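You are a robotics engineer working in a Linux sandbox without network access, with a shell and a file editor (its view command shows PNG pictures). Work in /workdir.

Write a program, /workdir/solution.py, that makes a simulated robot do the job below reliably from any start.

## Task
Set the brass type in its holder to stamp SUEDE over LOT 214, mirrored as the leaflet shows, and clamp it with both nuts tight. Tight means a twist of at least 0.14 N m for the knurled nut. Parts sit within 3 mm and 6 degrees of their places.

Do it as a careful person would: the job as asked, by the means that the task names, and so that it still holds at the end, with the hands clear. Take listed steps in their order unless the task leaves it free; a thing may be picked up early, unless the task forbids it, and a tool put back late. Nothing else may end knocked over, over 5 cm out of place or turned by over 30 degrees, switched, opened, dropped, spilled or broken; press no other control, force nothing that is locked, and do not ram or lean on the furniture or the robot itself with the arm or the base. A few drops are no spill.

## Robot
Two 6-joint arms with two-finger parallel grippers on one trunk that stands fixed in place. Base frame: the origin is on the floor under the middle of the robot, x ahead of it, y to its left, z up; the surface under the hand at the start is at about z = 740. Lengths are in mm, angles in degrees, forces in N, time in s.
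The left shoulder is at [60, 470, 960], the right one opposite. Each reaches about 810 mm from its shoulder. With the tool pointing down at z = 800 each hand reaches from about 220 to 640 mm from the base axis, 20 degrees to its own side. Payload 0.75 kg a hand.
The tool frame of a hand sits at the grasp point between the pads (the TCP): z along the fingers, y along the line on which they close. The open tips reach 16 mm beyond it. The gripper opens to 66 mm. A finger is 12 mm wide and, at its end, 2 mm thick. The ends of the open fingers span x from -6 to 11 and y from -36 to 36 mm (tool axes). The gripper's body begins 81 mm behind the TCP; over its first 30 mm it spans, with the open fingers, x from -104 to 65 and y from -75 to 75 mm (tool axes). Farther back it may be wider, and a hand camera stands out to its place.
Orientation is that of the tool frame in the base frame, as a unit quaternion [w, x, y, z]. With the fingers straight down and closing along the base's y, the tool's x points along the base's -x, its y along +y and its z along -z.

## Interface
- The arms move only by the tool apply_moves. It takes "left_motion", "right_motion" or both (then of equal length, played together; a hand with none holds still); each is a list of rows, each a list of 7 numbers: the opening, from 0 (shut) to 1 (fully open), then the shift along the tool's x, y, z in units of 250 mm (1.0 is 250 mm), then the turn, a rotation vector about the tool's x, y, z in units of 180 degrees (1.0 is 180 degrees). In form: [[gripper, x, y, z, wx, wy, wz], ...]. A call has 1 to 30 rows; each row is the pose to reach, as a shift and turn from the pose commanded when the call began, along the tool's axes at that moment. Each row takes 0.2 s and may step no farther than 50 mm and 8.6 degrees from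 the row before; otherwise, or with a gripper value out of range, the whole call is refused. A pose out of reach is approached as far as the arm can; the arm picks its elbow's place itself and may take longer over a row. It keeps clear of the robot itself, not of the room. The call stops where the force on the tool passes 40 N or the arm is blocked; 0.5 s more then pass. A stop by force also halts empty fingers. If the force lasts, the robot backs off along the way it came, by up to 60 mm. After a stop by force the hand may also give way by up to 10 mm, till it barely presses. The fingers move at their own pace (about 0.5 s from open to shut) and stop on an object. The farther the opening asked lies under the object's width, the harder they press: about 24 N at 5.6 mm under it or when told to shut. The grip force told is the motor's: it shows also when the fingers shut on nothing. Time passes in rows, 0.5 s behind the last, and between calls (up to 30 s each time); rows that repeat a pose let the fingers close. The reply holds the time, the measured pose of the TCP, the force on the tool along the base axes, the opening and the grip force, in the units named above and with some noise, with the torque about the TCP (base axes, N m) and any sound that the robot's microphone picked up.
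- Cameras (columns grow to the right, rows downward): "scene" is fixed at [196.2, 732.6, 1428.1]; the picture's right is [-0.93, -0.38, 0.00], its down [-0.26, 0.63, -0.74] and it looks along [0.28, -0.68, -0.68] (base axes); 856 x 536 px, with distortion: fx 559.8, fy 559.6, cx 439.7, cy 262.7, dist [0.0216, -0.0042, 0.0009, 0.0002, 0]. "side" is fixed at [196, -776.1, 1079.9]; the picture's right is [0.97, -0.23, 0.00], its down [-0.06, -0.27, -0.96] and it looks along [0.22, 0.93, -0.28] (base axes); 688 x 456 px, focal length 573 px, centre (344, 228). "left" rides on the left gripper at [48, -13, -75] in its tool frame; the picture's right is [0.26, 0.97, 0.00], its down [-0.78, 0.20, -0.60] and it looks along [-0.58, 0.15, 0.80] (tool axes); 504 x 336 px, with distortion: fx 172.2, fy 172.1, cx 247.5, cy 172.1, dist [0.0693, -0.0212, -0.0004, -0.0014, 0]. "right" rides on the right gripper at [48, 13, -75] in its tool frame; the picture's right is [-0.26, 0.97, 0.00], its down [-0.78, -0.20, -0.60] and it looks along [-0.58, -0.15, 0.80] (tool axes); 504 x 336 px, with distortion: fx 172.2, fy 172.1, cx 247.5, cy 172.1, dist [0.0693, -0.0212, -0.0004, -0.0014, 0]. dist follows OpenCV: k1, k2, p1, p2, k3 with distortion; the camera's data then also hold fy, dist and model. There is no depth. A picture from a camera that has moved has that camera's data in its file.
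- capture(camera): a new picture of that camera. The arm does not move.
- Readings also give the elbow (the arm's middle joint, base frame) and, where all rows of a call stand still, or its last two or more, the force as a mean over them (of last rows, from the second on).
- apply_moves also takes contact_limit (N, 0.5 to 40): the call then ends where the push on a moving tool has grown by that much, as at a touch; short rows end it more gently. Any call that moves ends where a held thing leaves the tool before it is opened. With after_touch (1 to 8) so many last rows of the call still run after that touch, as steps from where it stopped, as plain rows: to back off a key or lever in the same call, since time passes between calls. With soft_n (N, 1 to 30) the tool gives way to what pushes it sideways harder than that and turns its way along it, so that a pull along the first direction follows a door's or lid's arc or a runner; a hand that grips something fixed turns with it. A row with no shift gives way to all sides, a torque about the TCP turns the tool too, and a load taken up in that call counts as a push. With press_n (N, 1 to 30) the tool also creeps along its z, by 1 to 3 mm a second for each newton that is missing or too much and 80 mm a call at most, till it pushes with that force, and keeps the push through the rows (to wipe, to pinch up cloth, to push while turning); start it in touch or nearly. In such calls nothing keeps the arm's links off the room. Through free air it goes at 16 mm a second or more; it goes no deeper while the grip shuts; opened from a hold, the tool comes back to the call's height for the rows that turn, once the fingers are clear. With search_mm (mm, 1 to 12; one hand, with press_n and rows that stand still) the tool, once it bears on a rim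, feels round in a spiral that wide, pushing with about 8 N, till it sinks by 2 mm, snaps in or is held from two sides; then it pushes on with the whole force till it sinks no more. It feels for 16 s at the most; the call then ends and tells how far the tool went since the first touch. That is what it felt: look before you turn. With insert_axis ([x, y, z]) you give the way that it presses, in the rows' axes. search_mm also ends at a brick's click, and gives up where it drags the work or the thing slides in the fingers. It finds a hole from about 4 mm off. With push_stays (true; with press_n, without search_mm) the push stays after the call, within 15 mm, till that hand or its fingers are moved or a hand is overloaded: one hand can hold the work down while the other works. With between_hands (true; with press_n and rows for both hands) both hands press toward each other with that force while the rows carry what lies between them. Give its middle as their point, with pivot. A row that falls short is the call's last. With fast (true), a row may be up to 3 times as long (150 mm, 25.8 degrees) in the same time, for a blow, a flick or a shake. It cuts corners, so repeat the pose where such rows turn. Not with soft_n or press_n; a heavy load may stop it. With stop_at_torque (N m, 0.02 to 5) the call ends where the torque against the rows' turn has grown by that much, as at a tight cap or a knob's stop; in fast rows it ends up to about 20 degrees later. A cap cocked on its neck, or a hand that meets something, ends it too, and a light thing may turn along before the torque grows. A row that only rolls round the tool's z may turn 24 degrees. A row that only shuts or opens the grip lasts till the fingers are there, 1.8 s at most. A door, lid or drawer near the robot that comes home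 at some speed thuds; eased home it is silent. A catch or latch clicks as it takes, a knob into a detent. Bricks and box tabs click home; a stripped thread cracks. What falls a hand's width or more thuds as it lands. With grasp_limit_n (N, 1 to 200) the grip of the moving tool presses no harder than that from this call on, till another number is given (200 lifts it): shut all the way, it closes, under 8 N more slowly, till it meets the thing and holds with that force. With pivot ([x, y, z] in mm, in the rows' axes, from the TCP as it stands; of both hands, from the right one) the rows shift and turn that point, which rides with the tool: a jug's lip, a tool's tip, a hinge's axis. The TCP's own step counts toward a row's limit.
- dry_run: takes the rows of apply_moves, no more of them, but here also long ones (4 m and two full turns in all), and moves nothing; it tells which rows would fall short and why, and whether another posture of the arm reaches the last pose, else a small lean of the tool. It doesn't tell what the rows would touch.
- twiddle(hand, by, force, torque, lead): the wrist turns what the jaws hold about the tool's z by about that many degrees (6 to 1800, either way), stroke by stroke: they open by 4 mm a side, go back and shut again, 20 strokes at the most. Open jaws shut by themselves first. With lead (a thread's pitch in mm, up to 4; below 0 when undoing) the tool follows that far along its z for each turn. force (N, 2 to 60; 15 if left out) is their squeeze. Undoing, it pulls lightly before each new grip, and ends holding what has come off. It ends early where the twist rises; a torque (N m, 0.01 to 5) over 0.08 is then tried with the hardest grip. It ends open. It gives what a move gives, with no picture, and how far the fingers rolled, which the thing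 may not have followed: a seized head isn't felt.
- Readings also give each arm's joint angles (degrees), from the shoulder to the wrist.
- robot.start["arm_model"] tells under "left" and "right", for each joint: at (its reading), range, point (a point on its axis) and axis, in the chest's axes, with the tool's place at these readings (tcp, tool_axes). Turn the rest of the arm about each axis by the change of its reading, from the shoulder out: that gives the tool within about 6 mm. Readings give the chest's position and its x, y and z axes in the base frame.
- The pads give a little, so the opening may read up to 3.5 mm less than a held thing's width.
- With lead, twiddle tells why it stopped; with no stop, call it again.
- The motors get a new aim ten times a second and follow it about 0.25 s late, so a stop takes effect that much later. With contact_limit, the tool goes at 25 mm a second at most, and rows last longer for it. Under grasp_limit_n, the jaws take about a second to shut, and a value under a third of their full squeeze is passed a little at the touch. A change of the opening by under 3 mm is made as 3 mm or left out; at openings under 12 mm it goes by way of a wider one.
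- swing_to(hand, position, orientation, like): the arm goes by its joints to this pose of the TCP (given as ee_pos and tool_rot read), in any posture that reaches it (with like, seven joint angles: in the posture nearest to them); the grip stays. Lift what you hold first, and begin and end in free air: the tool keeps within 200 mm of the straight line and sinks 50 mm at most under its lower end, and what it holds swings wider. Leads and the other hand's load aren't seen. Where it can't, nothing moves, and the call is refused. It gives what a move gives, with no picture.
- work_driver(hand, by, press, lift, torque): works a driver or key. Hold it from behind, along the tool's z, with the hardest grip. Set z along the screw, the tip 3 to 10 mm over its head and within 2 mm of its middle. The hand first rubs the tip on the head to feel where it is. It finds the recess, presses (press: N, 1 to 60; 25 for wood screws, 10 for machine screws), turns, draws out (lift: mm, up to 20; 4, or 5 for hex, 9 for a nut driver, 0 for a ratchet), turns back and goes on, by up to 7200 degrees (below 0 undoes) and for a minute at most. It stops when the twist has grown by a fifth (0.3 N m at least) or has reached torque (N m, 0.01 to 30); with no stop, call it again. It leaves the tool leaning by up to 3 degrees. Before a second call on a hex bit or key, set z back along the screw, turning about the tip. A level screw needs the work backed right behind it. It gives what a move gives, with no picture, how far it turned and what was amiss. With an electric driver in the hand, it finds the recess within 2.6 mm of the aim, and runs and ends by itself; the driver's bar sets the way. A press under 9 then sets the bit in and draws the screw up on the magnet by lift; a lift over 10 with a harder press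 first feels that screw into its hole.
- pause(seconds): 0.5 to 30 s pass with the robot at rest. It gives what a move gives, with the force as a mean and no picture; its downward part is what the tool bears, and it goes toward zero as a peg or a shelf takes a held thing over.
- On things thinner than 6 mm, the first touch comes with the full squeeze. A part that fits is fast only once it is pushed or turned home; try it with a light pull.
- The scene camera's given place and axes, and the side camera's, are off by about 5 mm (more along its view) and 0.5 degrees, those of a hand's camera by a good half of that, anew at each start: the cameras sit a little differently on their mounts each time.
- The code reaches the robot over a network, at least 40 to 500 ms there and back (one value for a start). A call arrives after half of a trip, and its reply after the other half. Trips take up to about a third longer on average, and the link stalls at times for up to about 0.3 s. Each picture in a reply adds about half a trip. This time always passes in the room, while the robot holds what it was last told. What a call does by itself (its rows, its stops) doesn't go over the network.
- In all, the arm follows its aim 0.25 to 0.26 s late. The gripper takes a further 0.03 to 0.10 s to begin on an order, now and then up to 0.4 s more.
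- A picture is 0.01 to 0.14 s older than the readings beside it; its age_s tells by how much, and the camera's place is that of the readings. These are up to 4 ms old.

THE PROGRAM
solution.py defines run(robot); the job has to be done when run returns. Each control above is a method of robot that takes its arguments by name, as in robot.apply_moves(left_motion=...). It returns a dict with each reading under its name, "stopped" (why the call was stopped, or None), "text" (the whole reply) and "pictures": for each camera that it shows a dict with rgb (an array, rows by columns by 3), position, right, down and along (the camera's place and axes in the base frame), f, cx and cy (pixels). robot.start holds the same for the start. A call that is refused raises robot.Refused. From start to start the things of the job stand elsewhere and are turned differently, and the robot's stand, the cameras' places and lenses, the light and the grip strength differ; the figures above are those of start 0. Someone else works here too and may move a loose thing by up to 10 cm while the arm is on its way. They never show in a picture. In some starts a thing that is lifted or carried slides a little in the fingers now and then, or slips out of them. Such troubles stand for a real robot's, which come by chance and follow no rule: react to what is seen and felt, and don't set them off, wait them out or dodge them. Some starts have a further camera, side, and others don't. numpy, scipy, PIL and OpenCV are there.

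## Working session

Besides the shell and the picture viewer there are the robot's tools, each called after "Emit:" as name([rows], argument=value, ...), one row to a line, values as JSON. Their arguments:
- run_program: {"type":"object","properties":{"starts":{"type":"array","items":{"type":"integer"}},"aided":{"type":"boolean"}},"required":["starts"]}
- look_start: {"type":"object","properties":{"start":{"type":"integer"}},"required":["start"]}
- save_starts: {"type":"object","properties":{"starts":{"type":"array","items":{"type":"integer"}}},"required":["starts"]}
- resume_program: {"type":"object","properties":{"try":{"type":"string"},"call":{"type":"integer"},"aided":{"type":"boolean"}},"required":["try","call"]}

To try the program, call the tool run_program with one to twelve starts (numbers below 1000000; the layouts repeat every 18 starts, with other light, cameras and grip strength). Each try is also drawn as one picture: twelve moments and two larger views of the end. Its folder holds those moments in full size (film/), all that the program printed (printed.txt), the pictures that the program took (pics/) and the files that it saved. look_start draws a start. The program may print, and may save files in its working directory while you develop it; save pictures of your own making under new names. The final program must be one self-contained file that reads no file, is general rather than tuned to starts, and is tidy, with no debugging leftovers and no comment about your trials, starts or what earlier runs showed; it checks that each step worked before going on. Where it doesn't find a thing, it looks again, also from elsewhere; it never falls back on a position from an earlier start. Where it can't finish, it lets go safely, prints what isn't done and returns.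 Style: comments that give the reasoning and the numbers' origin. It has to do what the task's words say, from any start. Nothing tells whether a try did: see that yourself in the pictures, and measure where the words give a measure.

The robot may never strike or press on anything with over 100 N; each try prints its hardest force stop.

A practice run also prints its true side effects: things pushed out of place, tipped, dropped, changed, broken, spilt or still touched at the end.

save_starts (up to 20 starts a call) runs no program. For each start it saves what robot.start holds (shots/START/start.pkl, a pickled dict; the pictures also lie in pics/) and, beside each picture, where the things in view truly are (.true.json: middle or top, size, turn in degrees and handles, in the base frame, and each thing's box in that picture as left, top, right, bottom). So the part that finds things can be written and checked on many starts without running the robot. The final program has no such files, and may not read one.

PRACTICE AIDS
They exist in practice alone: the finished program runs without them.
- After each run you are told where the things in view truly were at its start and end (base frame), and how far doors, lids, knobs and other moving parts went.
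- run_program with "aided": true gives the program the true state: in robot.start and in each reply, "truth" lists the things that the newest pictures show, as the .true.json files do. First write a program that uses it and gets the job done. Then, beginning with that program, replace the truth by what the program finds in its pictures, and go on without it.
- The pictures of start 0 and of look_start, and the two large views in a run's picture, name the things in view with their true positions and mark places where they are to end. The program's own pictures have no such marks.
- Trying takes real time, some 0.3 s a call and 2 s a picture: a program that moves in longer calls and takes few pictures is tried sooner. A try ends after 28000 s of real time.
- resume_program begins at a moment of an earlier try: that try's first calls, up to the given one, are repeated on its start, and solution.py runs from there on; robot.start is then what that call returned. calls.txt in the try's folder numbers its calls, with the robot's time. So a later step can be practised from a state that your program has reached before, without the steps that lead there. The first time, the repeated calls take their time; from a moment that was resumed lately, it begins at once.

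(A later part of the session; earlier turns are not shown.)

```bash
cd /workdir && cat src/10_util.py src/20_camera.py src/25_hand.py src/30_arm.py
```

```text
import copy
import functools
import itertools
from typing import NamedTuple

import cv2
import numpy as np
from scipy import ndimage
from scipy.spatial import ConvexHull
from scipy.spatial.transform import Rotation

rad, deg, norm = np.radians, np.degrees, np.linalg.norm
X, Y, Z = np.eye(3)
DOWN = np.diag([-1.0, 1.0, -1.0])   # fingers down, closing along y
MAT_Z = 740.0                       # the mat's top defines the height of all that is measured


class Trouble(Exception):
    """A step did not work out; the caller looks again and tries another way."""


class Lost(Trouble):
    """A thing is not where it was thought to be."""

    def __init__(self, thing):
        super().__init__(f"the {thing.name} is not where it was expected")
        self.thing = thing


# ---------------------------------------------------------------- poses (4 x 4 matrices, mm)

def turn(vector):
    return cv2.Rodrigues(np.asarray(vector, float))[0]


def turn_of(R):
    return Rotation.from_matrix(R).as_rotvec()


def about(axis, degrees):
    return turn(np.asarray(axis, float) * rad(degrees))


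def pose(p=(0, 0, 0), R=None):
    T = np.eye(4)
    T[:3, 3] = p
    if R is not None:
        T[:3, :3] = R
    return T


def inv(T):
    return pose(-T[:3, :3].T @ T[:3, 3], T[:3, :3].T)


def apply(T, points):
    return np.asarray(points, float) @ T[:3, :3].T + T[:3, 3]


def shifted(T, by):
    return pose(T[:3, 3] + by, T[:3, :3])


def between(A, B, share):
    R = turn(turn_of(B[:3, :3] @ A[:3, :3].T) * share) @ A[:3, :3]
    return pose(A[:3, 3] + share * (B[:3, 3] - A[:3, 3]), R)


def angle(A, B):
    """Degrees between the orientations of two poses."""
    return deg(np.arccos(np.clip((np.sum(A[:3, :3] * B[:3, :3]) - 1) / 2, -1, 1)))


def tilt(T):
    return deg(np.arccos(np.clip(T[2, 2], -1, 1)))


def yaw(T):
    return deg(np.arctan2(T[1, 0] - T[0, 1], T[0, 0] + T[1, 1]))


def unit(v):
    return v / np.maximum(norm(v, axis=-1, keepdims=True), 1e-9)


def wrap(value, period):
    return (value + period / 2) % period - period / 2


def nearest_rotation(M):
    u, _, v = np.linalg.svd(M)
    return u @ v


# ---------------------------------------------------------------- pictures

MAT_COLOUR = np.array([0.82, 1.0, 1.23])    # the blue mat's r : g : b under neutral light


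def white_balance(rgb):
    """Gains that give the mat, the one large blue thing in view, its neutral colour."""
    c = cv2.GaussianBlur(rgb, (0, 0), 1.5).reshape(-1, 3) + 1.0
    c = c[(c[:, 2] > 1.08 * c[:, 0]) & (c[:, 2] > 1.03 * c[:, 1]) & (c[:, 2] > 50)]
    if len(c) < 500:
        return np.ones(3)
    blueness = c[:, 2] / c[:, 0]
    c = c[blueness > np.percentile(blueness, 40)]
    return MAT_COLOUR / np.median(c / c[:, 1:2], axis=0)


def is_mat(rgb):
    r, g, b = cv2.split(cv2.GaussianBlur(rgb, (0, 0), 1.5) + 4)
    return (b > 1.22 * r) & (b > 1.09 * g) & (g > 1.08 * r) & (b > 35) & (b < 1.55 * g)


def ramp(value, none, full):
    return np.clip((value - none) / (full - none), 0, 1)


def colour_classes(rgb):
    """How much each pixel looks like each material (0 to 1); brightness counts from the mat's."""
    mat = is_mat(rgb)
    r, g, b = cv2.split(cv2.GaussianBlur(rgb, (0, 0), 0.6) + 6)
    light = r + g + b
    light /= np.median(light[mat]) if mat.sum() > 500 else 330
    yellow, tint = (g - b) / g, abs(b - r) / g
    gold = ramp(yellow, 0.3, 0.42) * ramp(r / g, 0.85, 0.95) * ramp(r / g, 1.7, 1.5)
    classes = dict(
        mat=mat, gold=gold, red=ramp(r / g, 1.5, 1.9), blue=ramp(b / g, 1.33, 1.45),
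        brass=np.maximum(gold, ramp(light, 0.9, 0.7) * ramp(b / r, 1.15, 1.0)),
        black=ramp(light, 0.85, 0.6) * ramp(tint, 0.4, 0.25) * ramp(yellow, 0.2, 0.1),
        grey=ramp(light, 0.8, 1.1) * ramp(tint, 0.28, 0.16),
        wood=ramp(light, 0.9, 1.2) * ramp(yellow, 0.08, 0.14) * ramp(r / g, 1.03, 1.08))
    return {name: (255 * share).astype(np.uint8) for name, share in classes.items()}


def sample(image, uv):
    """The image's values at pixel positions of any shape (..., 2)."""
    flat = uv.reshape(-1, 2).astype(np.float32)
    grid = np.resize(flat, (len(flat) // 1024 + 1, 1024, 2))    # remap limits the side lengths
    out = cv2.remap(image, grid, None, cv2.INTER_LINEAR, borderMode=cv2.BORDER_REPLICATE)
    return out.reshape(-1, *image.shape[2:])[:len(flat)].reshape(uv.shape[:-1] + image.shape[2:])


class View:
    """A colour-balanced picture with the pose T of its camera."""

    def __init__(self, picture, gains):
        self.rgb = (picture["rgb"] * gains).astype(np.float32)
        self.tone = np.sqrt(self.rgb)                               # evens out dark and bright edges
        self.classes = colour_classes(self.rgb)
        axes = np.array([picture["right"], picture["down"], picture["along"]], float).T
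        self.T = pose(picture["position"], nearest_rotation(axes))
        self.f = np.array([picture["f"], picture.get("fy", picture["f"])], float)
        self.c = np.array([picture["cx"], picture["cy"]]) - 0.5     # to array indices
        self.dist = np.array(picture.get("dist", np.zeros(5)), float)
        self.clear = np.ones(self.rgb.shape[:2], np.float32)        # 0 where the fingers are

    @property
    def eye(self):
        return self.T[:3, 3]

    def pixels(self, points):
        c = (np.asarray(points, float) - self.eye) @ self.T[:3, :3]
        z = np.maximum(c[..., 2], 1e-3)
        x, y = np.clip(c[..., 0] / z, -20, 20), np.clip(c[..., 1] / z, -20, 20)
        r2 = np.minimum(x * x + y * y, 3.4)     # the lens model folds back beyond the corners
        k1, k2, p1, p2, k3 = self.dist
        g = 1 + r2 * (k1 + r2 * (k2 + r2 * k3))
        u = x * g + 2 * p1 * x * y + p2 * (r2 + 2 * x * x)
        v = y * g + 2 * p2 * x * y + p1 * (r2 + 2 * y * y)
        return np.stack([u, v], -1) * self.f + self.c

    def rays(self, uv):
        """Directions of sight in the camera's own axes."""
        K = np.array([[self.f[0], 0, self.c[0]], [0, self.f[1], self.c[1]], [0, 0, 1]])
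        xy = cv2.undistortPointsIter(np.asarray(uv, float).reshape(-1, 1, 2), K, self.dist,
                                     None, None, (cv2.TERM_CRITERIA_COUNT, 20, 0))
        return np.c_[xy[:, 0], np.ones(len(xy))]

    def sees(self, uv):
        height, width = self.clear.shape
        inside = (uv > 2).all(-1) & (uv[..., 0] < width - 3) & (uv[..., 1] < height - 3)
        return inside & (sample(self.clear, uv) > 0.99)

    def without(self, solids):
        """The same view, less what the convex solids (each given by its corners) cover."""
        hidden = np.zeros(self.clear.shape, np.uint8)
        for corners in solids:
            corners = corners[(corners - self.eye) @ self.T[:3, 2] > 4]
            if len(corners) > 2:
                cv2.fillConvexPoly(hidden, cv2.convexHull(self.pixels(corners).astype(np.int32)), 1)
        view = copy.copy(self)
        view.clear = self.clear * (1 - cv2.dilate(hidden, np.ones((3, 3))))
        return view


def grid_ridges(view):
    """Sub-pixel points on the mat's light lines: position, normal and strength."""
    grey = np.log(view.rgb @ np.float32([0.4, 0.4, 0.2]) + 8)
    x, sigma = np.arange(-5.0, 6), 1.15
    bell = np.exp(-x * x / 2 / sigma ** 2)
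    bell /= bell.sum()
    second = (x * x / sigma ** 4 - 1 / sigma ** 2) * bell
    kernels = bell, x / sigma ** 2 * bell, second - second.sum() * bell
    gx, gy, gxx, gyy, gxy = (cv2.sepFilter2D(grey, -1, kernels[i], kernels[j])
                             for i, j in ((1, 0), (0, 1), (2, 0), (0, 2), (1, 1)))
    mean, spread = (gxx + gyy) / 2, np.hypot((gxx - gyy) / 2, gxy)
    strength = np.maximum(spread - mean, 1e-6)
    keep = ndimage.minimum_filter(is_mat(view.rgb) & (view.clear > 0), 5, mode="constant")
    a = 0.5 * np.arctan2(cv2.GaussianBlur(-2 * gxy * strength * keep, (0, 0), 1.2),
                         cv2.GaussianBlur((gyy - gxx) * strength * keep, (0, 0), 1.2))
    normal = np.stack([np.cos(a), np.sin(a)], -1)
    offset = normal * ((gx * normal[..., 0] + gy * normal[..., 1]) / strength)[..., None]
    keep &= (strength > 0.012) & (abs(offset) < 0.6).all(-1) & (abs(mean + spread) < 0.4 * strength)
    return np.argwhere(keep)[:, ::-1] + offset[keep], normal[keep], strength[keep]


def locate_on_grid(view, rough):
    """The camera's true pose from the mat's 10 mm grid, or None.

    Every fifth line is bolder, so x and y are known modulo 50 mm. With `rough`, view.T may be
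    off by several degrees and 15 mm; else by about a degree and 3 mm.
    """
    uv, normal, strength = grid_ridges(view)
    if len(uv) < 400:
        return None
    R, height = view.T[:3, :3], view.eye[2] - MAT_Z
    ray = view.rays(uv)
    keep = (unit(ray) @ R[2] < -0.45) & (norm(ray[:, :2], axis=1) < 1.5)
    if keep.sum() < 400:
        return None
    uv, normal, strength, ray = uv[keep], normal[keep], strength[keep], ray[keep]
    across = view.rays(uv + normal)
    plane = unit(np.cross(ray, view.rays(uv + normal[:, ::-1] * [-1, 1])))

    # Each line lies along x or y, which gives a first orientation and tells the two apart.
    for _ in range(25 if rough else 1):
        n = plane @ R.T
        along = (abs(n[:, 1]) < abs(n[:, 0])).astype(int)
        skew = n[np.arange(len(n)), along]
        if rough:
            J, w = np.cross(n, np.eye(3)[along]), strength ** 2 / (1 + (skew / 0.2) ** 2) ** 2
            R = turn(-np.linalg.solve((J.T * w) @ J + 1e-9 * np.eye(3), J.T @ (w * skew))) @ R
    axis, rows, straight = 1 - along, np.arange(len(uv)), abs(skew) < 0.25

    # Height and phase are the strongest 10 mm period in the patch that shows both families best.
    d = ray @ R.T
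    slope, ground = d[rows, axis] / -d[:, 2], d[:, :2] / -d[:, 2:] * height
    w = straight * strength * unit(d)[:, 2] ** 2
    seeds = ground[::25]
    support = [np.exp(-((seeds[:, None] - ground[axis == a]) ** 2).sum(2) / 2450) @ w[axis == a]
               for a in (0, 1)]
    distance = norm(ground - seeds[np.argmax(np.minimum(*support))], axis=1)
    w = w * np.exp(-distance ** 2 / 3200)
    heights = height + np.linspace(-1, 1, 101) * (25 if rough else 5)
    waves = np.array([np.exp(0.2j * np.pi * np.outer(heights, slope[axis == a])) @ w[axis == a]
                      for a in (0, 1)])
    best = np.argmax(abs(waves).sum(0))
    eye = np.r_[-np.angle(waves[:, best]) * 5 / np.pi, heights[best]]

    # Gauss-Newton on the distances to the nearest lines, growing outward from that patch.
    for radius, scale in ((40, 2), (40, 1.5), (50, 1), (65, 1), (80, 0.8), (100, 0.8), (130, 0.7),
                          (170, 0.6), (250, 0.5), (400, 0.5), (400, 0.4), (400, 0.4)):
        d, d_across = ray @ R.T, across @ R.T
        slope = d[rows, axis] / -d[:, 2]
        mm_per_px = abs(eye[2] * (d_across[rows, axis] / -d_across[:, 2] - slope)) + 1e-6
        place = eye[axis] + eye[2] * slope
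        line = np.round(place / 10)
        miss = (place - 10 * line) / mm_per_px
        gradient = (np.eye(3)[axis] + slope[:, None] * Z) * eye[2] / -d[:, 2:]
        J = np.c_[axis == 0, axis == 1, slope, np.cross(d, gradient)] / mm_per_px[:, None]
        usable = straight & (mm_per_px < 2)
        w = usable * (distance < radius) * np.minimum(strength / np.median(strength), 2)
        w = w / (1 + (miss / scale) ** 2) ** 2
        H = (J.T * w) @ J + np.diag([1e-3] * 3 + [1e3] * 3)
        step = -np.linalg.solve(H, J.T @ (w * miss))
        eye, R = eye + step[:3], turn(step[3:]) @ R
    fits = usable & (abs(miss) < 0.5)
    if (fits.sum() < 400 or strength[fits].sum() < 0.8 * strength[usable].sum()
            or 0.3 * np.sqrt(np.diag(np.linalg.inv(H))[:3]).max() > 0.3):
        return None
    if not rough:
        return pose(np.r_[view.eye[:2] + wrap(eye[:2] - view.eye[:2], 10), MAT_Z + eye[2]], R)
    for a in (0, 1):
        groups = [strength[fits & (axis == a) & (line % 5 == k)] for k in range(5)]
        bold = np.array([g.mean() if len(g) > 10 else 0 for g in groups])
        if bold.min() == 0 or bold.max() < 1.15 * np.sort(bold)[-2]:
            return None
        eye[a] -= 10 * np.argmax(bold)
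    return pose(eye + MAT_Z * Z, R)



# ---------------------------------------------------------------- the hand's shape

TIP = 16.0          # the fingertips lie this far beyond the TCP
PAD_X = 2.0         # and the middle of their 10 mm width this far along the tool's x


def finger_points(gap, heights, across=4):
    """Points on both fingers (side, height over the tip, ...), as the hand cameras show them.

    A finger is a wedge that grows wider and thicker from its tip; its inner face leans outward.
    """
    d = np.asarray(heights, float)[:, None, None]
    x = PAD_X + np.linspace(-1, 1, across)[:, None] * (5.3 + 0.29 * d)
    y = gap / 2 + np.concatenate([0.075 * d, np.minimum(2 + 0.42 * d, 31)], -1)
    points = np.stack(np.broadcast_arrays(x, y, TIP - d), -1).reshape(len(d), -1, 3)
    return np.array([points, points * [1, -1, 1]])


def finger_solids(tool, gap):
    slices = apply(tool, finger_points(gap, np.r_[-0.7, 4:82:4], 6))
    return [np.vstack(pair) for finger in slices for pair in zip(finger, finger[1:])]


def box_points(x0, x1, y0, y1, z0, z1, spacing=14):
    """Points on a box's lower face and up its corners."""
    x, y, z = (np.linspace(a, b, int((b - a) / spacing) + 2) for a, b in ((x0, x1), (y0, y1), (z0, z1)))
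    return np.array([p for p in itertools.product(x, y, z)
                     if p[2] == z1 or (p[0] in (x0, x1) and p[1] in (y0, y1))])


# Rail, motor, camera and wrist, as the other hand's camera shows them.
PALM = np.vstack([box_points(-40, 28, -80, 80, -112, -67), box_points(-106, -38, -28, 28, -135, -81),
                  box_points(26, 65, -28, 28, -95, -60), box_points(-40, 40, -40, 40, -230, -112, 40)])
PALM_CORNERS = PALM[ConvexHull(PALM).vertices]


def hand_points(gap):
    """Points on the hand, and how much more room than the fingertips each should be given."""
    fingers = finger_points(gap, [0, 2, 4, 6, 8, 10, 12, 15, 18, 22, 27, 33, 40, 48, 58, 70]).reshape(-1, 3)
    points = np.vstack([fingers, PALM])
    return points, np.clip((-10 - points[:, 2]) / 10, 0, 6)

# ---------------------------------------------------------------- the arm

# From arm_model: upper arm (300 mm long, cranked by 59.55), forearm, wrist to TCP.
UPPER, CRANK, FOREARM, HAND = 305.85, np.arctan2(59.55, 300), 300.0, 199.8
# Joints: heading, shoulder, elbow, forearm roll, wrist pitch, wrist roll. These limits stay
# inside the real ones, and off the stretched elbow and the straight wrist.
LOWEST, HIGHEST = rad([-150, -40, 29, -100, 14, -168]), rad([150, 67.5, 165, 100, 120, 168])
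OPEN = 66.0
TRUNK_X = 180.0     # by dry_run, the robot keeps its hands ahead of x = 171 at the most
# Small turns, the smallest first.
TWISTS = np.array([turn(v) for v in sorted(rad(list(itertools.product(np.arange(-3, 4) * 0.6, repeat=3))), key=norm)])


def joint_frames(shoulder, q):
    """Tool pose, and each joint's axis and a point on it."""
    heading = turn(Z * q[0])
    elbow = shoulder + heading @ [np.sin(q[1] + CRANK), 0, np.cos(q[1] + CRANK)] * UPPER
    fore = heading @ turn(Y * (q[1] + q[2] - np.pi / 2))
    wrist = elbow + fore[:, 0] * FOREARM
    hand = fore @ turn(X * q[3]) @ turn(Y * q[4])
    R = (hand @ turn(X * q[5]))[:, ::-1] * [-1, 1, 1]
    axes = np.array([Z, heading[:, 1], heading[:, 1], fore[:, 0], hand[:, 1], hand[:, 0]])
    points = np.array([shoulder, shoulder, elbow, wrist, wrist, wrist])
    return pose(wrist + hand[:, 0] * HAND, R), axes, points


def solve_joints(shoulder, T):
    """Elbow-up joint angles for tool poses (..., 4, 4); NaN where out of reach."""
    R = T[..., :3, :3]
    wrist = T[..., :3, 3] - R[..., 2] * HAND - shoulder
    out, span = norm(wrist[..., :2], axis=-1), norm(wrist, axis=-1)
    cosine = (UPPER ** 2 + span ** 2 - FOREARM ** 2) / (2 * UPPER * span)
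    upper = np.arctan2(out, wrist[..., 2]) - np.arccos(np.where(cosine < 1, cosine, np.nan))
    fore = np.arctan2(out - UPPER * np.sin(upper), wrist[..., 2] - UPPER * np.cos(upper))
    heading = np.arctan2(wrist[..., 1], wrist[..., 0])
    c, s = np.cos(heading), np.sin(heading)
    ahead = np.stack([c * np.sin(fore), s * np.sin(fore), np.cos(fore)], -1)
    side = np.stack([-s, c, 0 * c], -1)
    M = np.stack([ahead, side, np.cross(ahead, side)], -2) @ R
    return np.stack([heading, upper - CRANK, fore - upper + CRANK,
                     np.arctan2(M[..., 1, 2], -M[..., 2, 2]), np.arccos(M[..., 0, 2].clip(-1, 1)),
                     np.arctan2(M[..., 0, 1], -M[..., 0, 0])], -1)


def weight_torques(q):
    """Rough gravity torque on each joint (N m), for links of 0.8, 0.7 and 0.9 kg."""
    q1, q2, q3, q4 = (q[..., j] for j in range(1, 5))
    level, steep = np.sin(q1 + q2), -np.cos(q1 + q2)
    hand = 0.79 * (level * np.cos(q4) - steep * np.cos(q3) * np.sin(q4))
    elbow = 3.68 * level + hand
    return np.stack([0 * q1, 6.0 * np.sin(q1 + CRANK) + elbow, elbow,
                     -0.79 * level * np.sin(q3) * np.sin(q4),
                     0.79 * (level * np.cos(q3) * np.cos(q4) - steep * np.sin(q4)), 0 * q1], -1)


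class Arm:
    """One arm with its camera. Poses are true ones, in the frame of the mat's grid.

    The readings differ from the truth by joint offsets, wrist sag, the camera's seat and the
    grid's phase; all are fitted to the camera poses that the grid gives.
    """

    # Unknowns and their expected sizes: 6 joint offsets, wrist sag (per N m), the camera's
    # turn and shift on its seat, the shoulder's shift against the grid.
    SPREAD = np.r_[rad([0.7, 0.5, 0.5, 3, 3, 3, 0.1, 0.3, 0.3, 0.3]), 3.5, 3.5, 3.5, 30, 30, 1.5]
    TYPICAL = np.r_[np.zeros(6), rad(-0.2), np.zeros(9)]

    def __init__(self, robot, name):
        self.robot, self.name = robot, name
        self.side = 1.0 if name == "left" else -1.0
        start = robot.start
        model, chest = start["arm_model"][name], np.array(start["chest position"], float)
        self.shoulder = np.round(chest) + model["point"][1]
        self.gains = white_balance(start["pictures"][name]["rgb"])
        # The camera's nominal seat, as the robot's description gives it.
        right, along = [0.2561 * self.side, 0.9667, 0], [-0.5768, 0.153 * self.side, 0.8024]
        self.seat = pose([48.1, -12.8 * self.side, -74.2],
                         nearest_rotation(np.array([right, np.cross(along, right), along]).T))
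        self.fit, self.sightings = self.TYPICAL.copy(), []
        self.drift = np.zeros(3)        # what the last close picture left unexplained
        self.bias = np.zeros((2, 6))    # learnt corrections of the friction band's two edges
        self.opening = OPEN
        self.take(start)
        self.command = self.nominal(self.q - self.band(self.q).mean(0))

    # ---- kinematics and calibration

    def nominal(self, q):
        return joint_frames(self.shoulder, q)[0]

    def joint_errors(self, q):
        return self.fit[:6] + self.fit[6] * weight_torques(q) * [0, 0, 0, 1, 1, 0]

    def tool_at(self, q):
        return shifted(self.nominal(q + self.joint_errors(q)), self.fit[13:] + self.drift)

    @property
    def tool(self):
        return self.tool_at(self.q)

    @property
    def camera(self):
        """The camera's true pose in the tool frame."""
        return pose(self.seat[:3, 3] + self.fit[10:13], turn(self.fit[7:10]) @ self.seat[:3, :3])

    def joints_for(self, T):
        q = solve_joints(self.shoulder + self.fit[13:] + self.drift, T)
        return q - self.joint_errors(q)

    def slack(self, T):
        """Degrees left to the nearest joint limit at tool poses T; negative if out of reach.

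        The trunk is a limit too; 3 mm from it count as a degree.
        """
        q = self.joints_for(T)
        ahead = (T[..., 0, :3] @ PALM_CORNERS.T).min(-1) + T[..., 0, 3] - self.fit[13] - TRUNK_X
        return np.nan_to_num(np.minimum(deg(np.minimum(q - LOWEST, HIGHEST - q).min(-1)), ahead / 3), nan=-99)

    def calibrate(self):
        """Robust least squares over the sightings, to about 0.3 mm and 0.1 degrees each."""
        self.drift = np.zeros(3)
        precision = np.r_[np.full(3, 1 / 0.3), np.full(3, 1 / rad(0.1))]
        for scale in (1e3, 10, 4, 3) if len(self.sightings) < 12 else (3,):
            H, g = np.diag(self.SPREAD ** -2), (self.TYPICAL - self.fit) / self.SPREAD ** 2
            for q, seen in self.sightings[-40:]:
                T, axes, points = joint_frames(self.shoulder + self.fit[13:], q + self.joint_errors(q))
                C, J = T @ self.camera, np.zeros((6, 16))
                J[:, :6] = np.c_[np.cross(axes, C[:3, 3] - points), axes].T
                J[:, 6] = J[:, 3:5] @ weight_torques(q)[3:5]
                J[3:, 7:10] = J[:3, 10:13] = T[:3, :3]
                J[:3, 13:] = np.eye(3)
                miss = np.r_[wrap(seen[:3, 3] - C[:3, 3], 50), turn_of(seen[:3, :3] @ C[:3, :3].T)]
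                J, miss = J * precision[:, None], miss * precision
                w = 1 / (1 + miss @ miss / 6 / scale ** 2)
                H, g = H + w * J.T @ J, g + w * J.T @ miss
            self.fit = self.fit + np.linalg.solve(H, g)

    def look(self):
        """Takes a picture, locates it on the grid if it can, and learns from that."""
        view = View(self.robot.capture(camera=self.name)["pictures"][self.name], self.gains)
        self.q = solve_joints(self.shoulder, view.T @ inv(self.seat))
        view.q, view.arm = self.q, self
        view.T = self.tool @ self.camera
        view = view.without(finger_solids(self.tool, self.gap))
        rough = len(self.sightings) < 6
        view.located = locate_on_grid(view, rough)
        if view.located is not None:
            self.sightings.append((self.q, view.located))
            self.calibrate()
        self.place(view)
        self.drift = self.drift + (view.T @ inv(self.camera) - self.tool)[:3, 3]
        return view

    def place(self, view):
        """Gives the view its best known pose."""
        view.T = self.tool_at(view.q) @ self.camera
        if view.located is not None:
            view.T = pose(view.eye + wrap(view.located[:3, 3] - view.eye, 50), view.located[:3, :3])

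    # ---- readings

    def take(self, reply):
        """Joint angles come in steps of 0.1 degrees; the finer TCP reading sharpens them."""
        self.reply = reply
        self.gap = reply[self.name + "_finger_gap"]
        q = rad(np.delete(reply[self.name + "_joint angles"], 2)) * np.where(
            [1, 0, 0, 1, 0, 1], -self.side, 1)
        T, axes, points = joint_frames(self.shoulder, q)
        w, x, y, z = reply[self.name + "_tool_rot"]
        miss = np.r_[reply[self.name + "_ee_pos"] - T[:3, 3],
                     turn_of(Rotation.from_quat([x, y, z, w]).as_matrix() @ T[:3, :3].T)]
        precision = np.r_[np.full(3, rad(0.04) / 0.05), np.ones(3)]
        J = np.c_[np.cross(axes, T[:3, 3] - points), axes].T * precision[:, None]
        self.q = q + np.linalg.solve(J.T @ J + np.eye(6), J.T @ (miss * precision))

    # ---- motion

    def band(self, q):
        """Where each joint rests against its aim after rising and after falling.

        Friction and sag both grow with the load; the figures (degrees, and degrees per N m)
        are a line fit to the readings after free moves.
        """
        load = weight_torques(q)
        return self.bias + rad([[-0.17, -0.51, -0.57, -0.11, -0.17, -0.2]
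                                + load * [0, 0.11, 0.18, 0.65, 0.4, 0],
                                [0.15, 0.51, 0.36, 0.14, 0.2, 0.14]
                                + load * [0, 0.28, 0.11, 0.65, 0.4, 0]])

    def aim_for(self, q, way):
        """The command that brings the joints to q, `way` being +1, -1 or 0 (at ease) for each."""
        low, high = self.band(q)
        return self.nominal(q - (low + high) / 2 + way * (high - low) / 2)

    def send(self, commands, opening=None, hold=0, **options):
        """Plays commanded poses as rows, splitting those that step too far."""
        if opening is not None:
            self.opening = float(np.clip(opening, 0, OPEN))
        rows, last = [], self.command
        for T in commands:
            parts = int(max(norm(T[:3, 3] - last[:3, 3]) / 48, angle(T, last) / 8.2)) + 1
            rows += [between(last, T, (k + 1) / parts) for k in range(parts)]
            last = T
        rows += [last] * hold
        for first in range(0, len(rows), 30):
            steps = [inv(self.command) @ T for T in rows[first:first + 30]]
            motion = np.round([[self.opening / OPEN, *T[:3, 3] / 250, *turn_of(T[:3, :3]) / np.pi]
                               for T in steps], 4)
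            self.take(self.robot.apply_moves(**{self.name + "_motion": motion.tolist()}, **options))
            self.command = self.command @ pose(motion[-1, 1:4] * 250, turn(motion[-1, 4:] * np.pi))
            if self.reply["stopped"] or "out of reach" in self.reply["text"]:
                self.forget_command()
                raise Trouble(f"the {self.name} arm was stopped: {self.reply['stopped'] or 'out of reach'}")

    def forget_command(self):
        """The command is not told after a stop, so take it to be where the arm is at ease."""
        self.command = self.aim_for(self.q, 0)

    def follow(self, path, opening=None, ease=True, learning=0.35, **options):
        """Goes through joint positions, one a row, leading each joint by its friction.

        With `ease` the aim ends in the middle of the friction band, where nothing creeps.
        The band is corrected by a share (`learning`) of the miss; 0 suits moves into contact.
        """
        path = np.vstack([self.q, path])
        if np.isnan(path).any():
            raise Trouble("a straight move leaves the arm's reach")
        ways = np.clip(np.diff(path, axis=0) / rad(0.04), -1, 1)
        commands = [self.aim_for(q, way) for q, way in zip(path, [ways[0], *ways])]
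        if ease:
            commands += [commands[-1], commands[-1], self.aim_for(path[-1], 0)]
        self.send(commands, opening, **options)
        miss = self.q - path[-1]
        if learning and abs(miss).max() > rad(3):       # free moves end within a degree
            raise Trouble(f"the {self.name} arm did not get where it was sent")
        last_run = (np.diff(path, axis=0)[::-1] * np.cumprod(ways[::-1] * ways[-1] > 0, axis=0)).sum(0)
        way = ways[-1] * (abs(last_run) > rad(0.25))
        self.bias += learning * miss.clip(-rad(1), rad(1)) * abs(way) * np.where([way > 0, way < 0], 1, 0.55)

    def swing_path(self, start, end):
        """A straight line in joint space, at up to 35 mm and 7 degrees a row."""
        way = norm((self.tool_at(start) - self.tool_at(end))[:3, 3])
        rows = int(max(way / 35, deg(abs(end - start)).max() / 7)) + 1
        return start + np.outer(np.r_[np.arange(1, rows) / rows, 1 - 0.2 / rows, 1], end - start)

    def line_path(self, start, end, step):
        """A straight line between tool poses, at `step` mm a row; NaN where out of reach."""
        rows = int(max(norm((end - start)[:3, 3]) / step, angle(start, end) / 5)) + 1
        return self.joints_for(np.array([between(start, end, (k + 1) / rows) for k in range(rows)]))

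    def swing(self, q, opening=None, **options):
        self.follow(self.swing_path(self.q, q), opening, **options)

    def line(self, T, opening=None, step=12.0, **options):
        self.follow(self.line_path(self.tool, T, step), opening, **options)

    def approach(self, T, back, rows=2, **options):
        """Comes to T in a straight line from T shifted by `back`, with every joint moving.

        A joint that stands still is anywhere in its friction band, but one that moves is at the
        band's edge. So the tool also turns by a degree or two about the TCP on its way.
        """
        starts = np.tile(shifted(T, back), (len(TWISTS), 1, 1))
        starts[:, :3, :3] = TWISTS @ T[:3, :3]
        runs = deg(self.joints_for(T) - self.joints_for(starts))
        start = starts[np.argmax(np.nan_to_num(abs(runs) / [0.4, 0.5, 0.8, 0.8, 0.8, 0.8]).min(1).clip(0, 1))]
        shares = np.r_[0, np.linspace(0, 1, rows + 1)]
        self.follow(np.vstack([self.line_path(self.tool, start, 12),
                               self.joints_for(np.array([between(start, T, s) for s in shares]))]), **options)

    def settle(self, T, sideways, height, back=6 * Z):
        """Repeats a short approach, which scatters by about 0.6 mm, until the TCP is close to T's."""
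        for tries in range(12):
            miss = (self.tool - T)[:3, 3]
            allowance = 1 + 0.15 * max(tries - 4, 0)
            if norm(miss[:2]) < sideways * allowance and abs(miss[2]) < height * allowance:
                return
            self.approach(T, back, learning=max(0.7 / (1 + tries), 0.25))
        raise Trouble(f"the {self.name} arm does not settle")

    def grip(self, opening):
        self.send([], opening, hold=4)

    def resync(self):
        """In free air: an absolute move, after which the commanded pose is known again."""
        self.bias[:] = 0
        T = self.aim_for(self.q, 0)
        x, y, z, w = Rotation.from_matrix(T[:3, :3]).as_quat().tolist()
        self.take(self.robot.swing_to(hand=self.name, position=T[:3, 3].tolist(),
                                      orientation=[w, x, y, z],
                                      like=self.reply[self.name + "_joint angles"]))
        self.command = T
```

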